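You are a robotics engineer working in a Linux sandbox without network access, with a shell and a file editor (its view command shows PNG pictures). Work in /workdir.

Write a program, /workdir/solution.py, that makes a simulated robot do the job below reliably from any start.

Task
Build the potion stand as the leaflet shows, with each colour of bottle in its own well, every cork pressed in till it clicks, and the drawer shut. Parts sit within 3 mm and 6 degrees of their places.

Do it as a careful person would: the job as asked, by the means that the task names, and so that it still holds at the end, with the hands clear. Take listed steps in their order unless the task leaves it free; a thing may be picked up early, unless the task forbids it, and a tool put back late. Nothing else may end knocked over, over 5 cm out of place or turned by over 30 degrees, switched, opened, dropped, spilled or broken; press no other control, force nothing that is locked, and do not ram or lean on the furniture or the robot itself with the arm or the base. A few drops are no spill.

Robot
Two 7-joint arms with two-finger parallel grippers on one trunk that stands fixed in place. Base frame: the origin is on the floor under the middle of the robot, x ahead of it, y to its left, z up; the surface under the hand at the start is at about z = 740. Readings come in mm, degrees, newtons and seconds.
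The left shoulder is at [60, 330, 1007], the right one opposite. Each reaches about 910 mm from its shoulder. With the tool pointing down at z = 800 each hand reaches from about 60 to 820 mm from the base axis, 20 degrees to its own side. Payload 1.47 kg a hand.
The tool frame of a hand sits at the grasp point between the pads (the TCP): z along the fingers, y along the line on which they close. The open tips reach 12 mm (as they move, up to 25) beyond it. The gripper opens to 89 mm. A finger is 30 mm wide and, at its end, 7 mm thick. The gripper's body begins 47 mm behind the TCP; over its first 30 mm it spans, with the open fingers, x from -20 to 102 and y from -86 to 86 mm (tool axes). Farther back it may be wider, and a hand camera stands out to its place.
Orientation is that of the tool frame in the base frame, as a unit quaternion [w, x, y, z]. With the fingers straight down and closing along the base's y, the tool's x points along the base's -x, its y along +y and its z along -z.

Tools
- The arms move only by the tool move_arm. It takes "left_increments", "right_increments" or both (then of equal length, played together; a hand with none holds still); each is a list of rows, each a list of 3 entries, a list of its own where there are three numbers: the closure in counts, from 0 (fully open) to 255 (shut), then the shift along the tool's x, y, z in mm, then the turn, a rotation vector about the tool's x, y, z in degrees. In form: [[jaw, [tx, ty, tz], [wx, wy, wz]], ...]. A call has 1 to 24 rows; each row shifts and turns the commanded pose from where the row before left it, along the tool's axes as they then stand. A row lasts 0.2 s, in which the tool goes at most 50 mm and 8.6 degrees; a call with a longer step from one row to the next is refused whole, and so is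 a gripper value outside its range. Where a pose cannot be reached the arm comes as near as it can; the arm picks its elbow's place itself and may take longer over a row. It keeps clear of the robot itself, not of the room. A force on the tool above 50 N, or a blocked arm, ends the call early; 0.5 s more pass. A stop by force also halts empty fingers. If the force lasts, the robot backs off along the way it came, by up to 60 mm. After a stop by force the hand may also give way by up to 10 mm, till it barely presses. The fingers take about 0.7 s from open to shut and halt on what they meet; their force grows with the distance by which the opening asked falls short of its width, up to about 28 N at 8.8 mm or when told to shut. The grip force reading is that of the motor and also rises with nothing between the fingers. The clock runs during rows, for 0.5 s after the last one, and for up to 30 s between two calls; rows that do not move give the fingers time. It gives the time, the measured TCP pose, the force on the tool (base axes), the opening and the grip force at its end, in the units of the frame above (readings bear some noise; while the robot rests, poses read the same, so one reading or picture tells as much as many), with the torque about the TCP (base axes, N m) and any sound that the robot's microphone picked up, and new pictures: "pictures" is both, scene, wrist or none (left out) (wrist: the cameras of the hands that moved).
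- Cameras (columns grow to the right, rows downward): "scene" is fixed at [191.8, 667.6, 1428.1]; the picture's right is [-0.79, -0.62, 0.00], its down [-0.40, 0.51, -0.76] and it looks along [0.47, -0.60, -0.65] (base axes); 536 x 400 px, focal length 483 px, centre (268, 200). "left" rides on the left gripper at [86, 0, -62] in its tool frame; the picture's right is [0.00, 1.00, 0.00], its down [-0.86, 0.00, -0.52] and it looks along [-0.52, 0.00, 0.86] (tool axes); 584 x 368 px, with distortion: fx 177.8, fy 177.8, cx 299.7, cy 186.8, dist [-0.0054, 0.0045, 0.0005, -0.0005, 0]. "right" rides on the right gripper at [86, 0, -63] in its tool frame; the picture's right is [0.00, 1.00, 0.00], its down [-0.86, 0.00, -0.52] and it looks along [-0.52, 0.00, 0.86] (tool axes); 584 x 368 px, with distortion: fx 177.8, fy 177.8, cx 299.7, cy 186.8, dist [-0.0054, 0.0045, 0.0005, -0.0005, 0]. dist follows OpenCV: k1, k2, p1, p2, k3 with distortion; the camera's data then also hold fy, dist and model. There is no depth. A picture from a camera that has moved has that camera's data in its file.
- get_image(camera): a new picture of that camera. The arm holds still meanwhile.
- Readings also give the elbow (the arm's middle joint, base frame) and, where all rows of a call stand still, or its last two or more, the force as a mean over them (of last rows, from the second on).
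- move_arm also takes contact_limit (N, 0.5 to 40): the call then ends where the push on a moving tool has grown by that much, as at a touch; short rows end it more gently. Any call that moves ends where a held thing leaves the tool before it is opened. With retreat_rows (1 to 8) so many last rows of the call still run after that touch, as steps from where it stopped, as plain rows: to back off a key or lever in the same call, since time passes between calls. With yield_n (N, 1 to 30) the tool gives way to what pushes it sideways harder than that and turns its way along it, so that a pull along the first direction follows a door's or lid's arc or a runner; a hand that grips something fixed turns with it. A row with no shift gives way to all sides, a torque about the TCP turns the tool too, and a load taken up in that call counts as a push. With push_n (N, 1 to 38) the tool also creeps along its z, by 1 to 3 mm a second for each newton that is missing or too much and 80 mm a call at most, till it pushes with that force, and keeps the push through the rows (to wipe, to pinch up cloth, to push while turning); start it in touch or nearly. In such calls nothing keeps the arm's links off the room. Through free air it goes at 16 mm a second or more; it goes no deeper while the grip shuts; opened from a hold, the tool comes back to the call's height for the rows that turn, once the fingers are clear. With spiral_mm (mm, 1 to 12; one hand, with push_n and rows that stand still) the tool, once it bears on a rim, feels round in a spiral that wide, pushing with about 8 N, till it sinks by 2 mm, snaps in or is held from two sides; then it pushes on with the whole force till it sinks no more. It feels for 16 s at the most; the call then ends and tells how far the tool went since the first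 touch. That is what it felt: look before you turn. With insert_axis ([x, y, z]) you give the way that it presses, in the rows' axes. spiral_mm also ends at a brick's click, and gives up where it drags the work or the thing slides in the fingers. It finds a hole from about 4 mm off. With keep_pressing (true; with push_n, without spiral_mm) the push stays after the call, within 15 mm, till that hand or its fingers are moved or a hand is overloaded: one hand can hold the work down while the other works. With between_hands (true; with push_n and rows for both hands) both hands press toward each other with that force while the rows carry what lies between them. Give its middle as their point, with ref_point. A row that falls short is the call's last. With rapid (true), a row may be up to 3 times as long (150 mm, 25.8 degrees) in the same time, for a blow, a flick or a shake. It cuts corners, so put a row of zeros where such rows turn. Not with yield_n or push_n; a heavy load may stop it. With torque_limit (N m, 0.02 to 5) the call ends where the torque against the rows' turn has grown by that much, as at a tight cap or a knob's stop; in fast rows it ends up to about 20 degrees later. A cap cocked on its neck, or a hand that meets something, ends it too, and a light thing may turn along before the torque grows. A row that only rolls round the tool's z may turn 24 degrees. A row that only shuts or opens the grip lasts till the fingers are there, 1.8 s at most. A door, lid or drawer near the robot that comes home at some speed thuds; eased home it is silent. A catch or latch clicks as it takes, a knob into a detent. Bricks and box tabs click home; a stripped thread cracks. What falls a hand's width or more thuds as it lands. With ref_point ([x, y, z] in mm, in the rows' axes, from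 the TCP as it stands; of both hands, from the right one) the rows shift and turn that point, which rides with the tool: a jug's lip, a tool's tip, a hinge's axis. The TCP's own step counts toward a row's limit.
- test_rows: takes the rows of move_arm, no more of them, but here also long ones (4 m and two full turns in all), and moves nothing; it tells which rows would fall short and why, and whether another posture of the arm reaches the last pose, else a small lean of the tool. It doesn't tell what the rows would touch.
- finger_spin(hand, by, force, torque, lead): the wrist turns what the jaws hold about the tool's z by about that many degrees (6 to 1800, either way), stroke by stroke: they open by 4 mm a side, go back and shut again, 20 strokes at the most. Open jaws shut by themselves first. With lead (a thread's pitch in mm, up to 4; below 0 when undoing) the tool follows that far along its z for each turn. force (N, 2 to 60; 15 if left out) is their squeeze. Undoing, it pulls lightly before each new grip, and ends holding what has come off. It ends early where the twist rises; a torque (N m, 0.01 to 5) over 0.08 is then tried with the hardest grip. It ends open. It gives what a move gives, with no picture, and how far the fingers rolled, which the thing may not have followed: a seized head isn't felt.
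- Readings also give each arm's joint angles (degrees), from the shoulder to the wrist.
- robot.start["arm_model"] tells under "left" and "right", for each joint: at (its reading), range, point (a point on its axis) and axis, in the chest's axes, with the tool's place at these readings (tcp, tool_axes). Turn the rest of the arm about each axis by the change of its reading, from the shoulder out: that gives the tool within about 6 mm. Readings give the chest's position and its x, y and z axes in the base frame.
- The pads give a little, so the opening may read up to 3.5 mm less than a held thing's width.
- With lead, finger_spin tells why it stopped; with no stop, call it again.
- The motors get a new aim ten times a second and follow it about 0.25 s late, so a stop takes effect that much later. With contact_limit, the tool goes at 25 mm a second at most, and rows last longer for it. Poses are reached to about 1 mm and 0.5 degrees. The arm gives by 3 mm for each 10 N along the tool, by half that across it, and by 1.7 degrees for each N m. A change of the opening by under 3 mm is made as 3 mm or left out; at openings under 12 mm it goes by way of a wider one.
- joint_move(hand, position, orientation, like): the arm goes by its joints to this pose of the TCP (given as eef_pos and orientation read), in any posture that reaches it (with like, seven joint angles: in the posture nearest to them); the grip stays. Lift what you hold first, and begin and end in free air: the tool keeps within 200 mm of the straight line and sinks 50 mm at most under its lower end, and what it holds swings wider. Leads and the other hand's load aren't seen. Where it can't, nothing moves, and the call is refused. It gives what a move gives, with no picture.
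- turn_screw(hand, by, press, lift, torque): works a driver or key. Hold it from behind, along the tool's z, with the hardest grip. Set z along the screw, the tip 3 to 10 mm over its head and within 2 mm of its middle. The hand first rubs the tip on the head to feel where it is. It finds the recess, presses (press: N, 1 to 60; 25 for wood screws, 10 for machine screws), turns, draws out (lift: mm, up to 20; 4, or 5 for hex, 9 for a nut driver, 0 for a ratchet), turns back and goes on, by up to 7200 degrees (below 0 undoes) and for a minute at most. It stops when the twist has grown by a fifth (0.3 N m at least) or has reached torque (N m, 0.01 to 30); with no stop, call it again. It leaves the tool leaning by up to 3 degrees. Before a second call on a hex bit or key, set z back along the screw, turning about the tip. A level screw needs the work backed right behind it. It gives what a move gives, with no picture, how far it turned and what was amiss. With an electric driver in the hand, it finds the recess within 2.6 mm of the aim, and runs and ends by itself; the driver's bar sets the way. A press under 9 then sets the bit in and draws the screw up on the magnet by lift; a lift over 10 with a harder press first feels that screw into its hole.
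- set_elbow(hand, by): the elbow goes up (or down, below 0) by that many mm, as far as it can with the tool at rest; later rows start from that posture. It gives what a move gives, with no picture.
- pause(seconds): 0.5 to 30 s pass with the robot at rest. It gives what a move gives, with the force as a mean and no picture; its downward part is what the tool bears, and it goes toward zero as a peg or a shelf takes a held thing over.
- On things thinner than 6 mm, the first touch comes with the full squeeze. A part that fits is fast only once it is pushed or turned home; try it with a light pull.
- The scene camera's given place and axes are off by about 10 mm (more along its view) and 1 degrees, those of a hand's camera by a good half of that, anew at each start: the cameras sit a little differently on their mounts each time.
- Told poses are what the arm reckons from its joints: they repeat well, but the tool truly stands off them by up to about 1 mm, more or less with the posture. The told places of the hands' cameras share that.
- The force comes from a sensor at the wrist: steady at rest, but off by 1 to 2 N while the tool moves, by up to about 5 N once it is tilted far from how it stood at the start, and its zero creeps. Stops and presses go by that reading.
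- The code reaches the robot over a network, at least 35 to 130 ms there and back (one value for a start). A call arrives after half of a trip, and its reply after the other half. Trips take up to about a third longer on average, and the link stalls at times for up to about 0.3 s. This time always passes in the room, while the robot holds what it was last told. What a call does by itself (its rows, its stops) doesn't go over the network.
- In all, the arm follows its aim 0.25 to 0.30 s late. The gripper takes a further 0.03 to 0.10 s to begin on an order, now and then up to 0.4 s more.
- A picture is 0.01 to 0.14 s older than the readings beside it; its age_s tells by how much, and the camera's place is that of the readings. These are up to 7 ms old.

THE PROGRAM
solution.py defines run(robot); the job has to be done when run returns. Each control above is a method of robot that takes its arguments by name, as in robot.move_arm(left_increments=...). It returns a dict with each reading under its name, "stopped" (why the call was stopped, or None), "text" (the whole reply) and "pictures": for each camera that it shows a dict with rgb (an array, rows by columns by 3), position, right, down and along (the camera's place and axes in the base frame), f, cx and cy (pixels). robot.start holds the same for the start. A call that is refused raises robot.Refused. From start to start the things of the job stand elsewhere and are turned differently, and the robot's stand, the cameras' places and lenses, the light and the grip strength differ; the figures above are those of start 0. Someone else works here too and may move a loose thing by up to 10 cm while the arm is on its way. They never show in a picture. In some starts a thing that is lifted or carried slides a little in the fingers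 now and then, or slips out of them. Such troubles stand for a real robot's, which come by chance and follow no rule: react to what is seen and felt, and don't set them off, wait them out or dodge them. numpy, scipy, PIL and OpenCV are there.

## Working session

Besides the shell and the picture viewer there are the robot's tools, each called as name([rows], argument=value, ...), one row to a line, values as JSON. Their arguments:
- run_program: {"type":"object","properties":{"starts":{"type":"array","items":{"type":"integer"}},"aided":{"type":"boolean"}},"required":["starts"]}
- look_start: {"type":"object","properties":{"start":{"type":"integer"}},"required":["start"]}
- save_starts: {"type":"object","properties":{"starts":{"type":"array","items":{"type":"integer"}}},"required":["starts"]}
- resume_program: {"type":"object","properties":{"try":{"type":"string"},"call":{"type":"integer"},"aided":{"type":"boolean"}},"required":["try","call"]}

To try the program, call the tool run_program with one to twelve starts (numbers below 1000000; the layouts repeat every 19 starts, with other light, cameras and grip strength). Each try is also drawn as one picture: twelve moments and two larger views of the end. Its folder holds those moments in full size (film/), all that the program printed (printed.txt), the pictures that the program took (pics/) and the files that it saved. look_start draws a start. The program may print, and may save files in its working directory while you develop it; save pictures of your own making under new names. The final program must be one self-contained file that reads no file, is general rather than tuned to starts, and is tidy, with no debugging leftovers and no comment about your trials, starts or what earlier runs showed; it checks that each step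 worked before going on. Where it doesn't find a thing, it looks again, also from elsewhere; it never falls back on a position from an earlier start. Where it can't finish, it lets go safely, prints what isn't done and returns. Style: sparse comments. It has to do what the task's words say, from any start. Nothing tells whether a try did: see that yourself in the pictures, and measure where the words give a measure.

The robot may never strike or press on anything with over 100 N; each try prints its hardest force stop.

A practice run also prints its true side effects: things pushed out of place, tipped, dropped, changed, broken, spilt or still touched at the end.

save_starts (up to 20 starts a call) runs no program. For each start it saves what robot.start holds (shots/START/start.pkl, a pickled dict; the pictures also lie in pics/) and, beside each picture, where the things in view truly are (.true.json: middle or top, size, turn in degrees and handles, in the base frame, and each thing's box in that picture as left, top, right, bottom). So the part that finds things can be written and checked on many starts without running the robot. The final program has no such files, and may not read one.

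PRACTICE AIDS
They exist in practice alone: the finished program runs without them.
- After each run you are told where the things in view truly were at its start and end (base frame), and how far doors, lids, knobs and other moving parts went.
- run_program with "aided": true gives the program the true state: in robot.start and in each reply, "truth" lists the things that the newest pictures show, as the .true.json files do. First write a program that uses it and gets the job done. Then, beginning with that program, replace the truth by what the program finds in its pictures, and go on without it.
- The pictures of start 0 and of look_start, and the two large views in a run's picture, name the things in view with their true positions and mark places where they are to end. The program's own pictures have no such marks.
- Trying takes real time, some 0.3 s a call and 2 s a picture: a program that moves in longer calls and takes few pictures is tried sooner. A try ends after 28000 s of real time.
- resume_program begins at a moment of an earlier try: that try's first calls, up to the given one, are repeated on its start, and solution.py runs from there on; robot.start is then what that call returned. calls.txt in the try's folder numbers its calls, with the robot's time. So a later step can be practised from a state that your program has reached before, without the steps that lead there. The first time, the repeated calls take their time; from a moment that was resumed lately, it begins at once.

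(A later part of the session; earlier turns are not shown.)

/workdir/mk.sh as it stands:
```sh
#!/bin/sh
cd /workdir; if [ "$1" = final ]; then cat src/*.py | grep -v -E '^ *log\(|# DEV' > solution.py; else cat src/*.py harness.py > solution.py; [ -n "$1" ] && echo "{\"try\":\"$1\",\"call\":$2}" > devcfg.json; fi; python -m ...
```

```bash
cd /workdir && ls runs/031_start60/pics | grep png | tr '\n' ' ' | cut -c1-6000; echo; ls runs/031_start60/film; awk '$1>=600 && $1<=800' runs/031_start60/calls.txt | awk '{printf "%s:%s:%s ", $1,$2,substr($4,1,1)}'; cat runs/031_start60/pics/$(ls runs/031_start60/pics | grep json | sed -n 100p)
```

```text
000_left.png 000_right.png 000_scene.png 002_left.png 004_left.png 006_left.png 009_right.png 011_right.png 013_right.png 025_left.png 029_left.png 045_left.png 055_left.png 065_left.png 076_right.png 078_right.png 088_right.png 097_left.png 1001_left.png 1005_left.png 1012_left.png 1029_left.png 1030_right.png 1034_left.png 1035_right.png 1037_left.png 1038_right.png 1042_left.png 1043_right.png 1078_right.png 107_left.png 1093_left.png 1094_right.png 1097_left.png 1098_right.png 1102_left.png 1103_right.png 1135_left.png 1157_left.png 1164_left.png 116_left.png 1174_right.png 1187_left.png 1188_right.png 1191_left.png 1192_right.png 1194_left.png 1195_right.png 1199_left.png 1200_right.png 120_left.png 1228_right.png 1238_right.png 1244_right.png 1252_right.png 1260_right.png 1264_right.png 1276_left.png 1279_left.png 1283_left.png 1287_left.png 1291_left.png 1294_left.png 129_left.png 1302_left.png 1311_left.png 1318_right.png 1322_right.png 1330_right.png 1338_right.png 1348_right.png 1356_right.png 1363_left.png 1367_left.png 1375_left.png 1378_left.png 1382_left.png 1386_left.png 1393_right.png 1402_right.png 1408_right.png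 1416_right.png 1424_right.png 1428_right.png 1439_left.png 143_right.png 1442_left.png 1446_left.png 1450_left.png 1454_left.png 1457_left.png 1466_left.png 1475_left.png 1482_right.png 1486_right.png 148_right.png 1494_right.png 1502_right.png 1511_right.png 1519_right.png 1526_left.png 1530_left.png 1538_left.png 1542_left.png 1546_left.png 1550_left.png 1556_right.png 1565_right.png 1571_right.png 1579_right.png 157_right.png 1587_right.png 1591_right.png 1603_left.png 1606_left.png 1610_left.png 1614_left.png 1618_left.png 1621_left.png 1629_left.png 1638_left.png 1645_right.png 1649_right.png 1657_right.png 1665_right.png 1674_right.png 1682_right.png 1690_left.png 1694_left.png 1702_left.png 1705_left.png 1709_left.png 1713_left.png 171_left.png 172_right.png 175_left.png 176_right.png 180_left.png 181_right.png 185_left.png 186_right.png 197_left.png 210_left.png 211_right.png 214_left.png 215_right.png 219_left.png 220_right.png 224_left.png 225_right.png 234_left.png 250_left.png 251_right.png 254_left.png 255_right.png 259_left.png 260_right.png 264_left.png 265_right.png 274_right.png 288_left.png 289_right.png 292_left.png 293_right.png 297_left.png 298_right.png 301_left.png 302_right.png 307_right.png 320_left.png 321_right.png 324_left.png 325_right.png 331_left.png 332_right.png 335_left.png 336_right.png 342_right.png 361_left.png 362_right.png 366_left.png 367_right.png 371_left.png 372_right.png 384_left.png 385_right.png 392_left.png 412_left.png 413_right.png 416_left.png 417_right.png 421_left.png 422_right.png 426_left.png 427_right.png 437_left.png 455_left.png 456_right.png 459_left.png 460_right.png 464_left.png 465_right.png 468_left.png 469_right.png 475_left.png 485_left.png 486_right.png 489_left.png 490_right.png 492_left.png 493_right.png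 499_left.png 500_right.png 504_left.png 505_right.png 511_left.png 532_left.png 533_right.png 536_left.png 537_right.png 541_left.png 542_right.png 545_left.png 546_right.png 553_left.png 576_left.png 577_right.png 580_left.png 581_right.png 594_left.png 595_right.png 598_left.png 599_right.png 613_right.png 629_left.png 630_right.png 633_left.png 634_right.png 636_left.png 637_right.png 643_left.png 644_right.png 680_right.png 697_left.png 698_right.png 701_left.png 702_right.png 704_left.png 705_right.png 720_left.png 721_right.png 723_left.png 724_right.png 726_left.png 727_right.png 730_left.png 731_right.png 735_left.png 736_right.png 759_left.png 760_right.png 768_left.png 769_right.png 774_left.png 775_right.png 784_left.png 788_right.png 797_right.png 806_right.png 822_right.png 830_right.png 839_right.png 843_right.png 853_left.png 859_left.png 862_left.png 866_left.png 871_right.png 874_right.png 885_right.png 887_right.png 891_right.png 895_right.png 902_left.png 905_left.png 908_left.png 910_left.png 914_left.png 922_left.png 926_left.png 934_right.png 938_right.png 946_right.png 956_right.png 964_right.png 971_left.png 975_left.png 983_left.png 986_left.png 990_left.png 998_left.png 

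00_0s.png
01_48s.png
02_120s.png
03_216s.png
04_332s.png
05_626s.png
06_776s.png
07_1060s.png
08_1304s.png
09_1609s.png
10_2195s.png
11_2386s.png
600:827.7:j 601:829.5:j 602:831.2:j 603:832.6:m 604:835.1:m 605:835.9:m 606:836.7:m 607:837.5:m 608:838.3:m 609:839.1:m 610:839.9:m 611:842.1:m 612:842.9:m 613:843.8:m 614:845.0:m 615:847.5:m 616:848.8:m 617:850.6:j 618:853.0:j 619:854.1:p 620:856.8:j 621:858.4:j 622:860.9:j 623:862.5:j 624:863.5:m 625:863.5:g 626:864.4:m 627:867.0:m 628:868.0:m 629:869.6:m 630:870.8:m 631:872.5:j 632:874.2:j 633:875.9:j 634:877.8:j 635:879.1:m 636:882.5:j 637:884.1:j 638:885.8:j 639:888.2:j 640:889.8:j 641:890.9:p 642:890.9:g 643:891.0:g 644:893.7:m 645:894.9:m 646:894.9:g 647:895.0:g 648:897.2:m 649:897.2:g 650:897.3:g 651:899.1:m 652:901.2:m 653:902.0:m 654:903.8:m 655:904.7:m 656:906.8:m 657:907.6:m 658:909.6:m 659:910.4:m 660:912.2:m 661:913.0:m 662:915.0:m 663:915.8:m 664:915.8:g 665:915.9:g 666:917.7:m 667:917.7:g 668:917.8:g 669:919.8:m 670:919.9:g 671:919.9:g 672:922.2:m 673:923.4:m 674:923.4:g 675:923.5:g 676:925.5:m 677:927.7:m 678:928.9:m 679:928.9:g 680:929.0:g 681:931.0:m 682:932.5:m 683:934.8:m 684:936.6:m 685:938.3:j 686:940.6:j 687:942.1:j 688:943.1:p 689:944.2:m 690:945.9:j 691:947.6:j 692:949.2:j 693:950.9:j 694:952.5:j 695:954.2:j 696:955.9:j 697:956.9:m 698:959.5:m 699:960.2:m 700:961.2:m 701:962.7:m 702:962.7:g 703:962.8:g 704:967.4:m 705:969.0:j 706:970.6:j 707:972.2:j 708:973.8:j 709:975.4:j 710:976.4:p 711:976.5:g 712:976.5:g 713:979.3:m 714:985.5:j 715:987.1:j 716:988.2:p 717:988.2:g 718:988.3:g 719:999.1:m 720:1001.7:j 721:1004.0:j 722:1005.1:p 723:1006.7:j 724:1008.3:j 725:1009.3:m 726:1009.5:g 727:1012.5:j 728:1014.0:j 729:1015.1:p 730:1015.1:g 731:1017.6:m 732:1019.3:j 733:1021.0:j 734:1022.8:j 735:1024.5:j 736:1026.3:j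 737:1028.0:j 738:1029.0:m 739:1029.0:g 740:1030.9:m 741:1032.6:j 742:1034.3:j 743:1036.0:j 744:1037.7:j 745:1039.4:j 746:1041.1:j 747:1044.5:m 748:1044.5:g 749:1046.4:j 750:1047.6:j 751:1049.2:j 752:1050.8:j 753:1052.3:j 754:1053.4:p 755:1056.3:m 756:1058.0:j 757:1059.7:j 758:1061.5:j 759:1064.0:j 760:1065.7:j 761:1066.7:p 762:1066.8:g 763:1068.9:j 764:1070.5:j 765:1072.2:j 766:1073.8:j 767:1075.4:j 768:1077.0:j 769:1078.0:m 770:1078.1:g 771:1079.3:m 772:1081.0:j 773:1082.5:j 774:1084.2:j 775:1085.8:j 776:1087.4:j 777:1089.0:j 778:1090.0:p 779:1090.0:g 780:1092.0:j 781:1093.4:j 782:1094.4:p 783:1094.5:g 784:1096.4:j 785:1097.9:j 786:1100.2:j 787:1101.7:j 788:1102.7:p 789:1104.5:j 790:1107.0:j 791:1109.4:j 792:1110.5:p 793:1110.5:g 794:1112.8:m 795:1114.5:j 796:1116.2:j 797:1117.2:p 798:1117.3:g 799:1119.7:j 800:1120.7:p {"position": [558.7, -58.8, 970.9], "right": [0.6188, 0.7856, 0.0007], "down": [0.7222, -0.5692, 0.3929], "along": [0.309, -0.2425, -0.9197], "f": 177.8, "cx": 299.7, "cy": 186.8, "fy": 177.8, "dist": [-0.0054, 0.0045, 0.0005, -0.0005, 0], "model": "radial", "age_s": 0.022}
```

```bash
cd /workdir && cat > m2.py <<'E'
import sys,glob,cv2,numpy as np
run=sys.argv[1]; cols=int(sys.argv[2]); sc=float(sys.argv[3]); ims=[]
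for n in sys.argv[4:]:
    f=glob.glob(f'runs/{run}/pics/{int(n):03d}_*.png')[0]
    im=cv2.resize(cv2.imread(f),None,fx=sc,fy=sc,interpolation=cv2.INTER_CUBIC)
    cv2.putText(im,f.split('/')[-1][:-4],(5,18),0,0.6,(0,255,255),2); ims.append(im)
while len(ims)%cols: ims.append(0*ims[0])
cv2.imwrite('v/m.png',np.vstack([np.hstack(ims[i:i+cols]) for i in range(0,len(ims),cols)]))
E
python m2.py 031_start60 3 0.9 680 697 698 704 705 720 721 726 727 730 731 735 736 759 760
```

```text
(no output)
```

View /workdir/v/m.png

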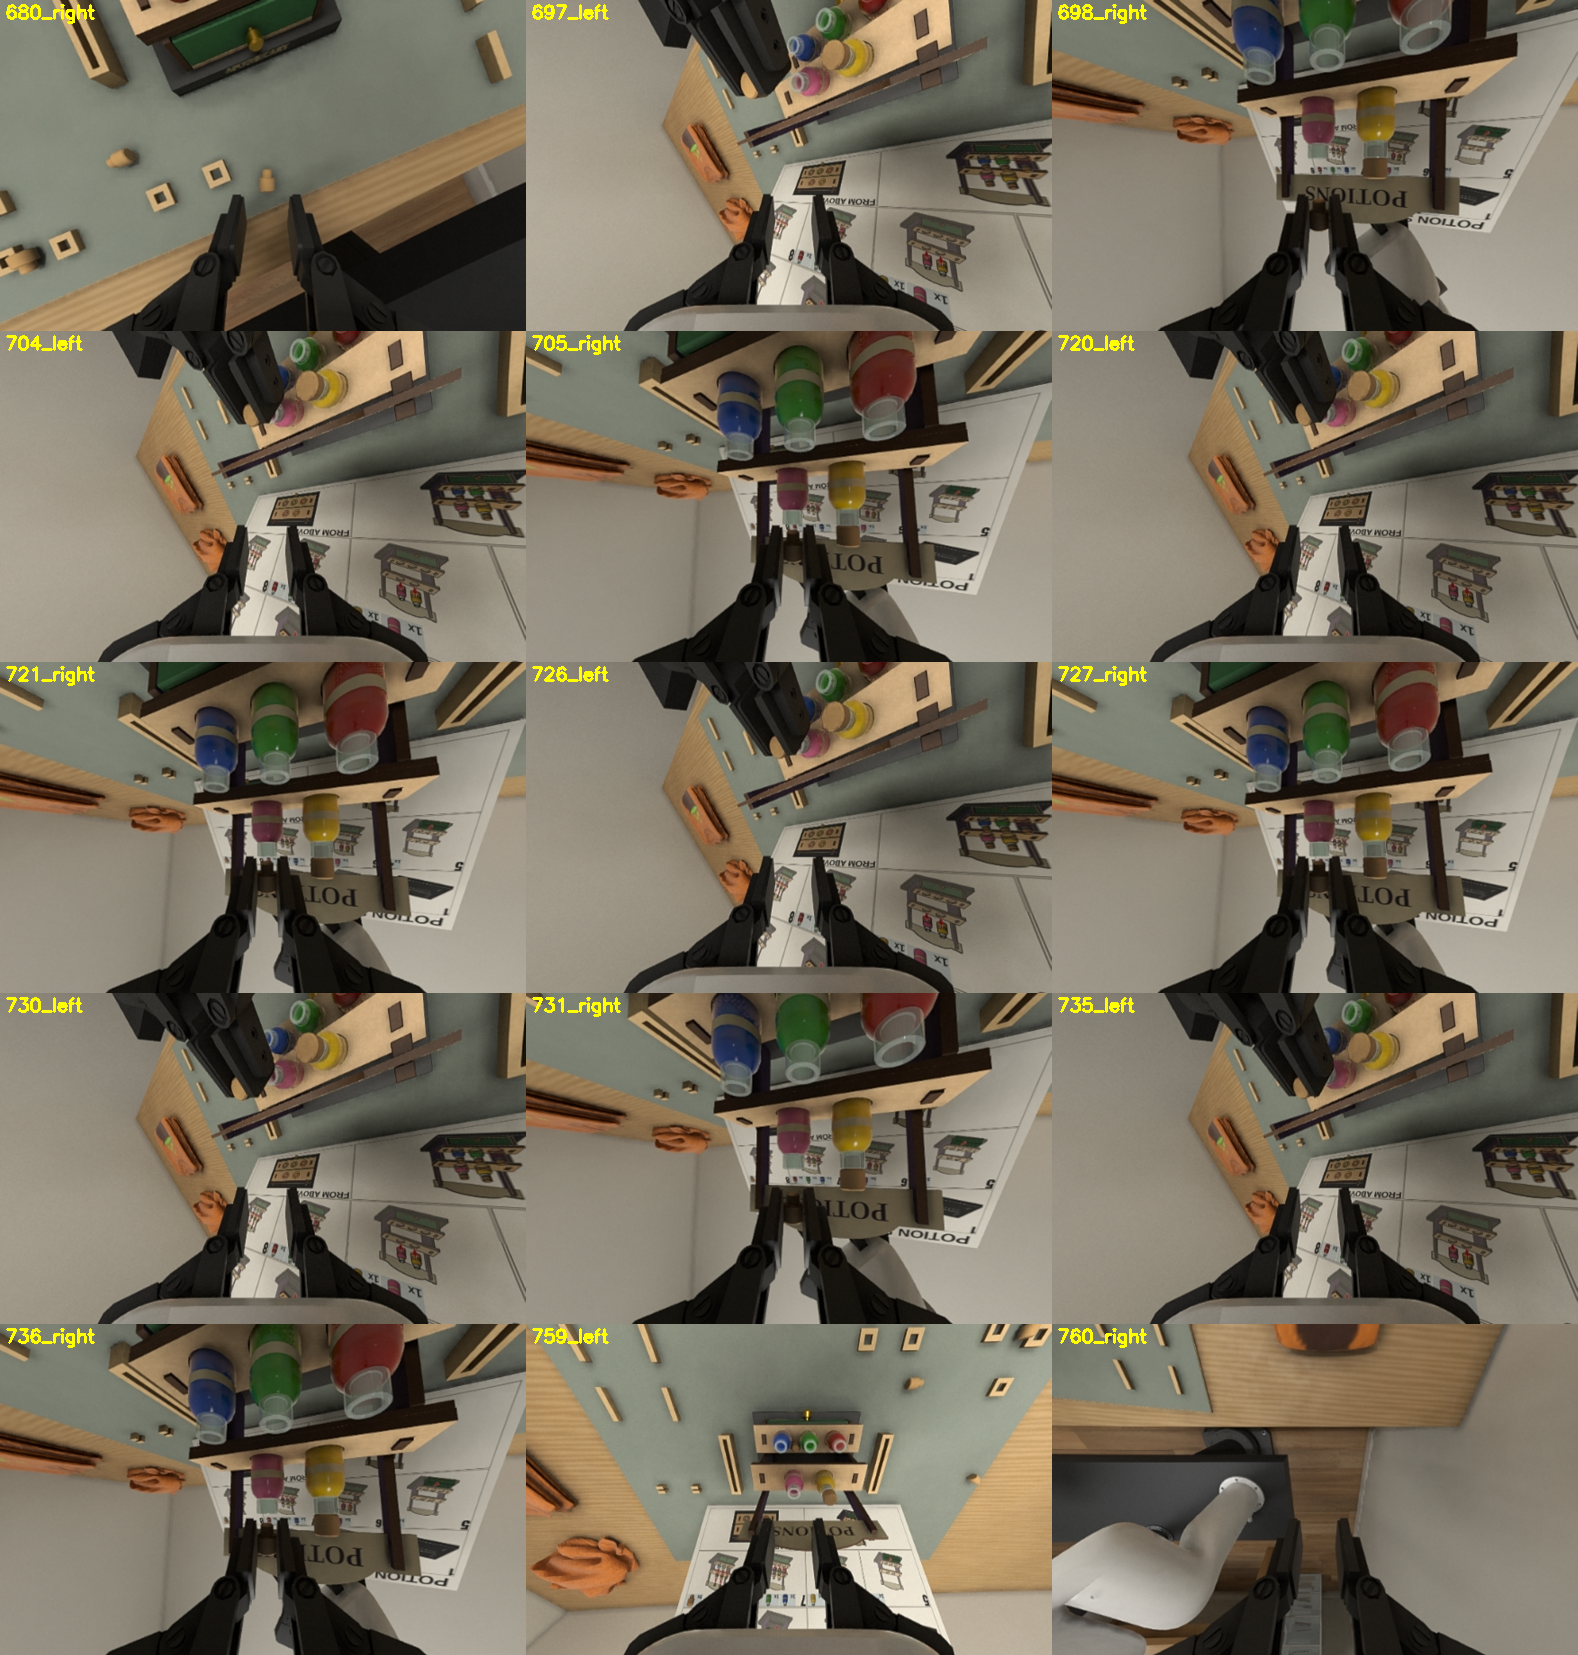

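```bash
cd /workdir && cat > m3.py <<'E'
import sys,glob,cv2,numpy as np
run=sys.argv[1]; cols=int(sys.argv[2]); sc=float(sys.argv[3]); half=int(sys.argv[4]); ims=[]
for a in sys.argv[5:]:
    n,u,v=map(int,a.split(':'))
    f=glob.glob(f'runs/{run}/pics/{int(n):03d}_*.png')[0]
    im=cv2.getRectSubPix(cv2.imread(f),(2*half,2*half),(u,v))
    im=np.uint8(255*(im/255.)**0.7)
    im=cv2.resize(im,None,fx=sc,fy=sc,interpolation=cv2.INTER_CUBIC)
    cv2.putText(im,f.split('/')[-1][:-4],(5,18),0,0.6,(0,255,255),2); ims.append(im)
while len(ims)%cols: ims.append(0*ims[0])
cv2.imwrite('v/m.png',np.vstack([np.hstack(ims[i:i+cols]) for i in range(0,len(ims),cols)]))
E
python m3.py 031_start60 4 4.5 42 697:275:95 698:296:205 704:295:85 705:296:215 720:295:85 721:296:215 723:295:85 724:296:215 726:295:85 727:296:215 730:295:85 731:296:215 735:295:85 736:296:215; for n in 697_left 698_right 702_right 705_right 721_right 724_right 727_right 731_right 736_right 644_right; do cat runs/031_start60/pics/$n.json | cut -c1-150; echo; done
```

```text
{"position": [559.7, 73.7, 1002.3], "right": [0.4086, 0.7113, -0.5719], "down": [0.8896, -0.1701, 0.424], "along": [0.2044, -0.6819, -0.7023], "f": 17

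{"position": [410.7, 55.4, 889.7], "right": [0.4135, 0.9105, -0.0002], "down": [-0.0173, 0.0081, 0.9998], "along": [0.9103, -0.4134, 0.0191], "f": 177

{"position": [412.3, 55.6, 863.4], "right": [0.4222, 0.9065, -0.0019], "down": [-0.0241, 0.0133, 0.9996], "along": [0.9062, -0.422, 0.0274], "f": 177.

{"position": [407.5, 58.1, 879.8], "right": [0.4221, 0.9066, 0.0029], "down": [0.0974, -0.0486, 0.9941], "along": [0.9013, -0.4193, -0.1088], "f": 177

{"position": [406.3, 57.9, 881.4], "right": [0.4207, 0.9072, -0.0029], "down": [0.1192, -0.0521, 0.9915], "along": [0.8994, -0.4174, -0.1301], "f": 17

{"position": [407.2, 56.1, 875.6], "right": [0.4132, 0.9106, 0.0041], "down": [0.0714, -0.0369, 0.9968], "along": [0.9079, -0.4115, -0.0803], "f": 177

{"position": [407.1, 57.7, 883.3], "right": [0.423, 0.9061, 0.001], "down": [0.1286, -0.0611, 0.9898], "along": [0.897, -0.4185, -0.1424], "f": 177.8,

{"position": [413.9, 54.1, 888.7], "right": [0.4211, 0.907, -0.0042], "down": [0.073, -0.0293, 0.9969], "along": [0.904, -0.4201, -0.0785], "f": 177.8

{"position": [412.8, 54.7, 884.6], "right": [0.4213, 0.9069, 0.0016], "down": [0.1139, -0.0548, 0.9919], "along": [0.8997, -0.4178, -0.1264], "f": 177

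{"position": [396.3, 54.8, 901.7], "right": [0.0815, 0.9965, 0.0176], "down": [0.3775, -0.0471, 0.9248], "along": [0.9224, -0.0688, -0.38], "f": 177.8
```

View /workdir/v/m.png

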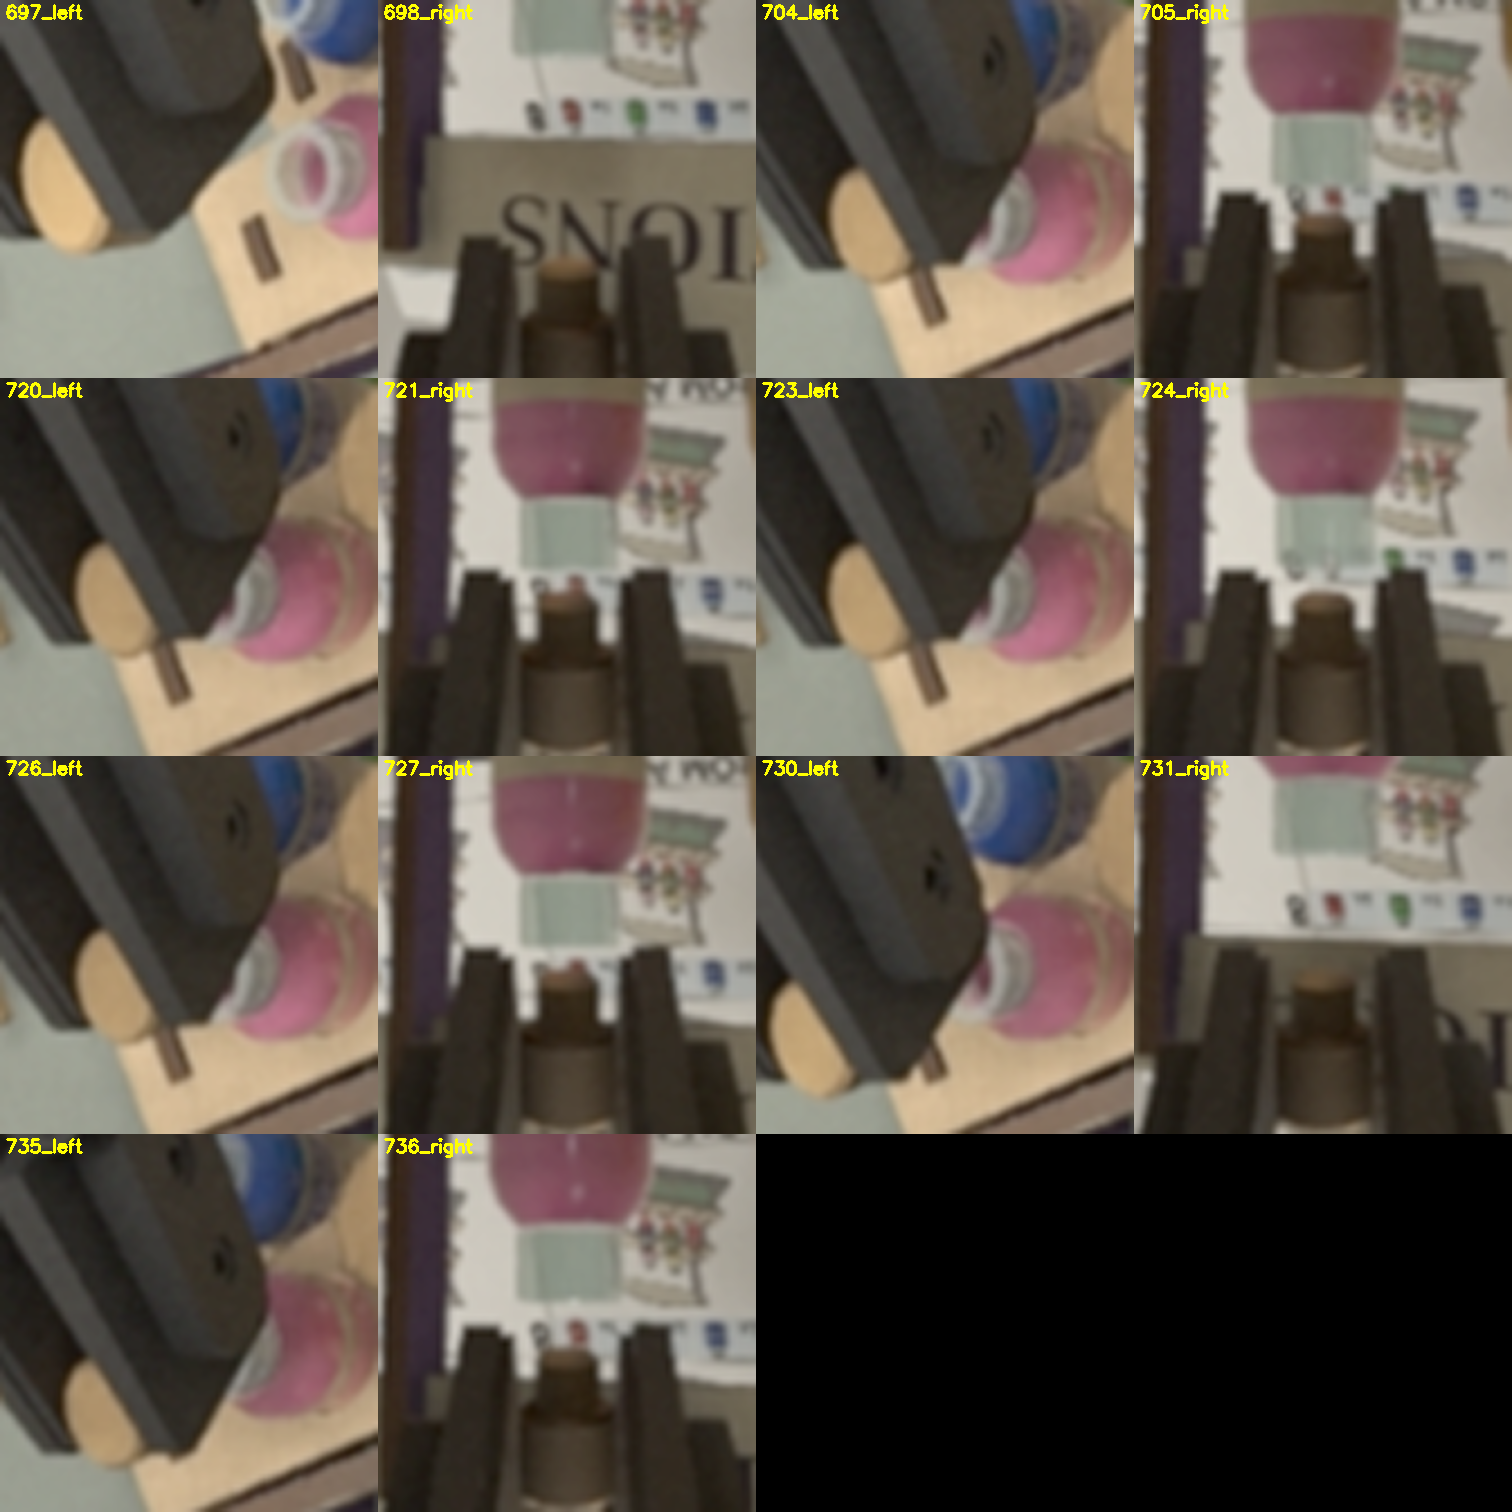

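```bash
cd /workdir && python m2.py 031_start60 3 0.9 768 769 774 775 784 788 797 806 822 830 839 843 853 859 862
```

```text
(no output)
```

View /workdir/v/m.png

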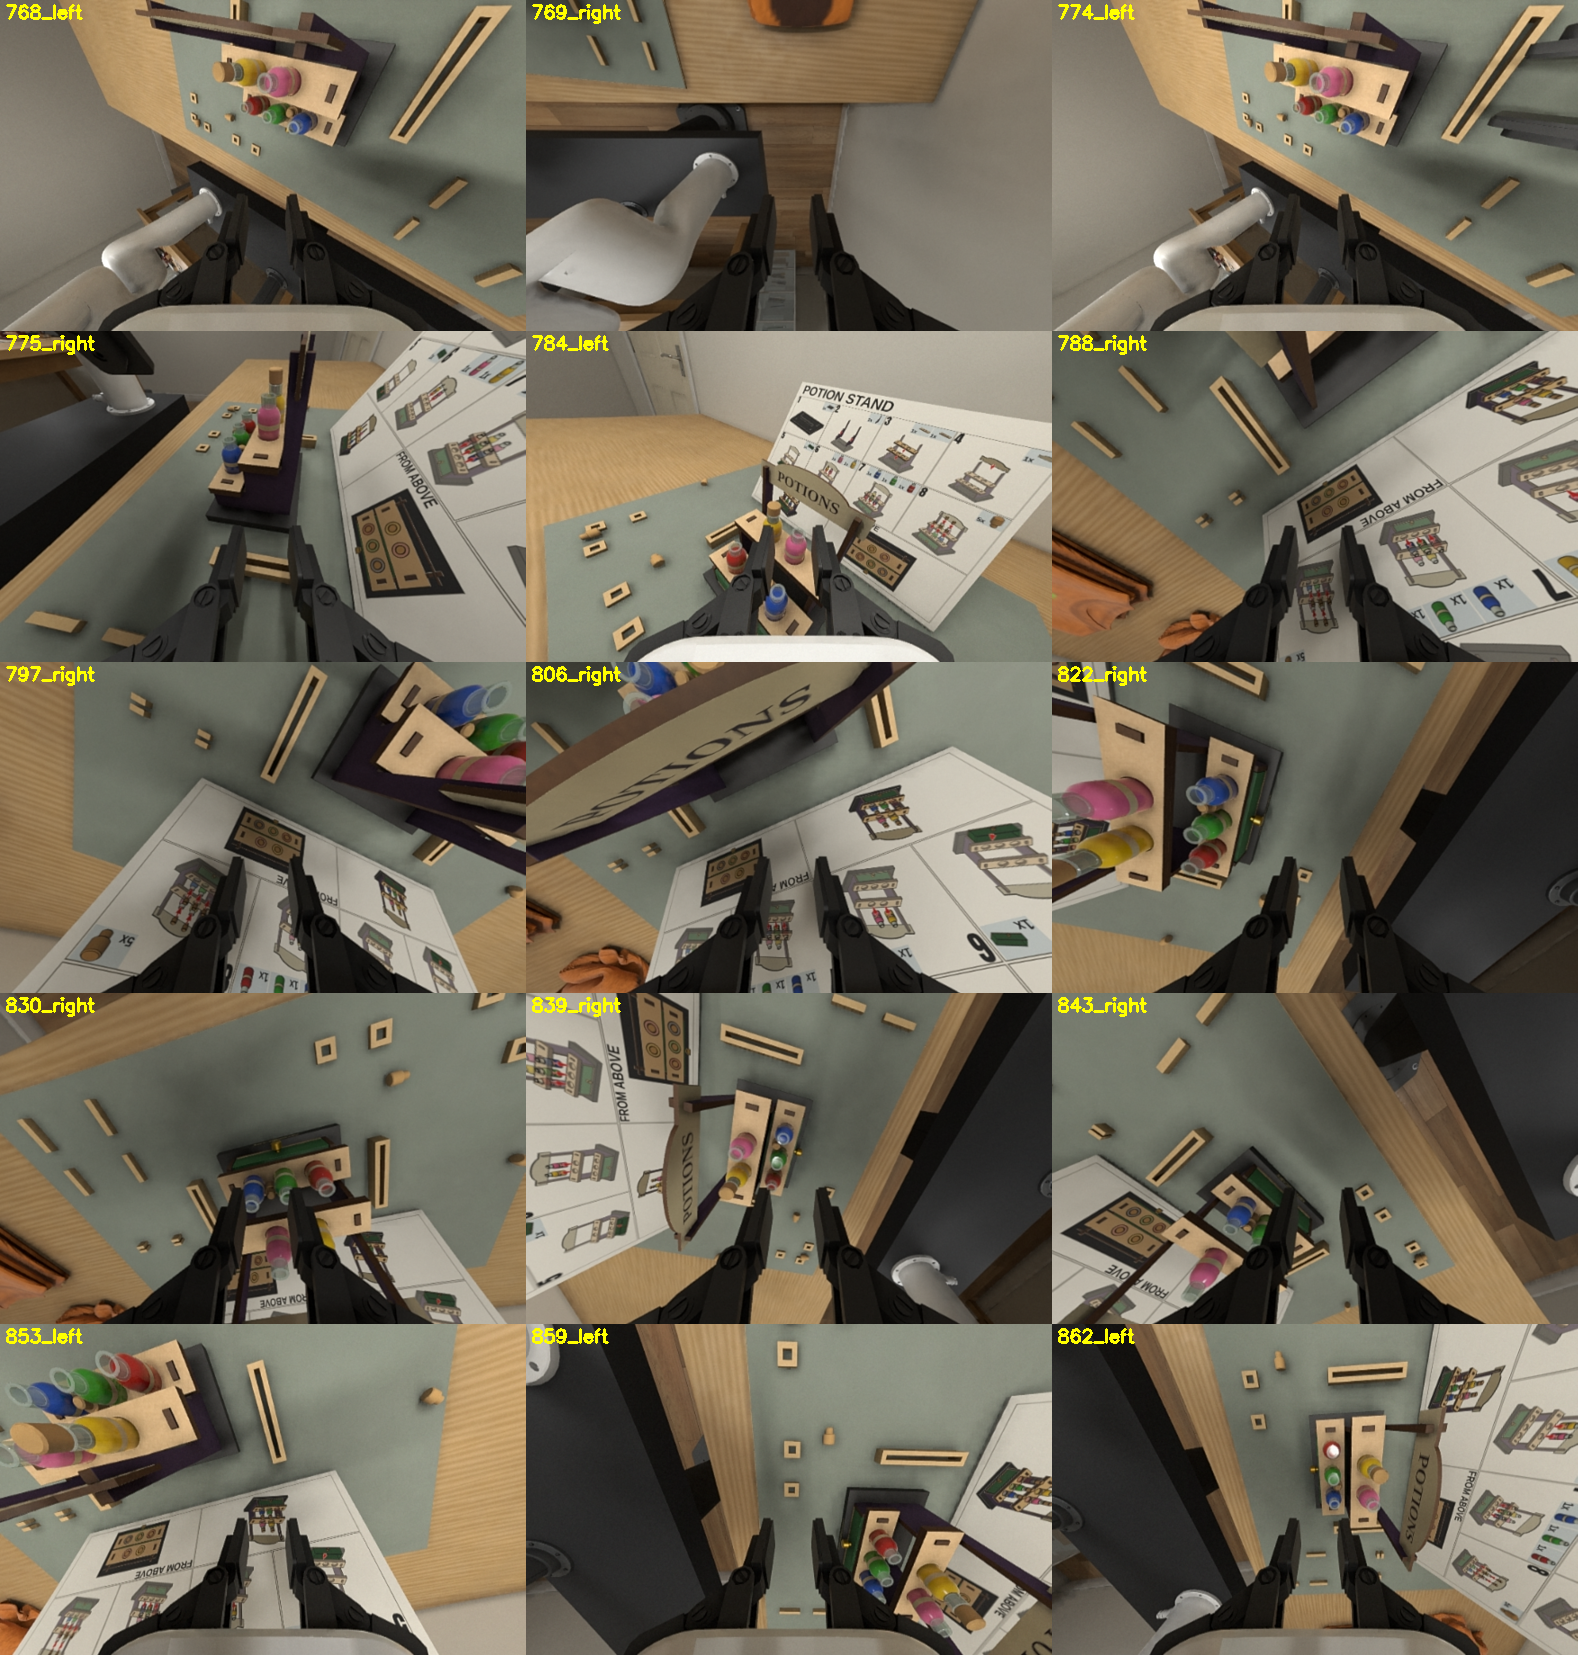

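```bash
cd /workdir && cp solution.py /tmp/final_031.py && cp -r src /tmp/src_031 && ./mk.sh
```

```text
(no output)
```

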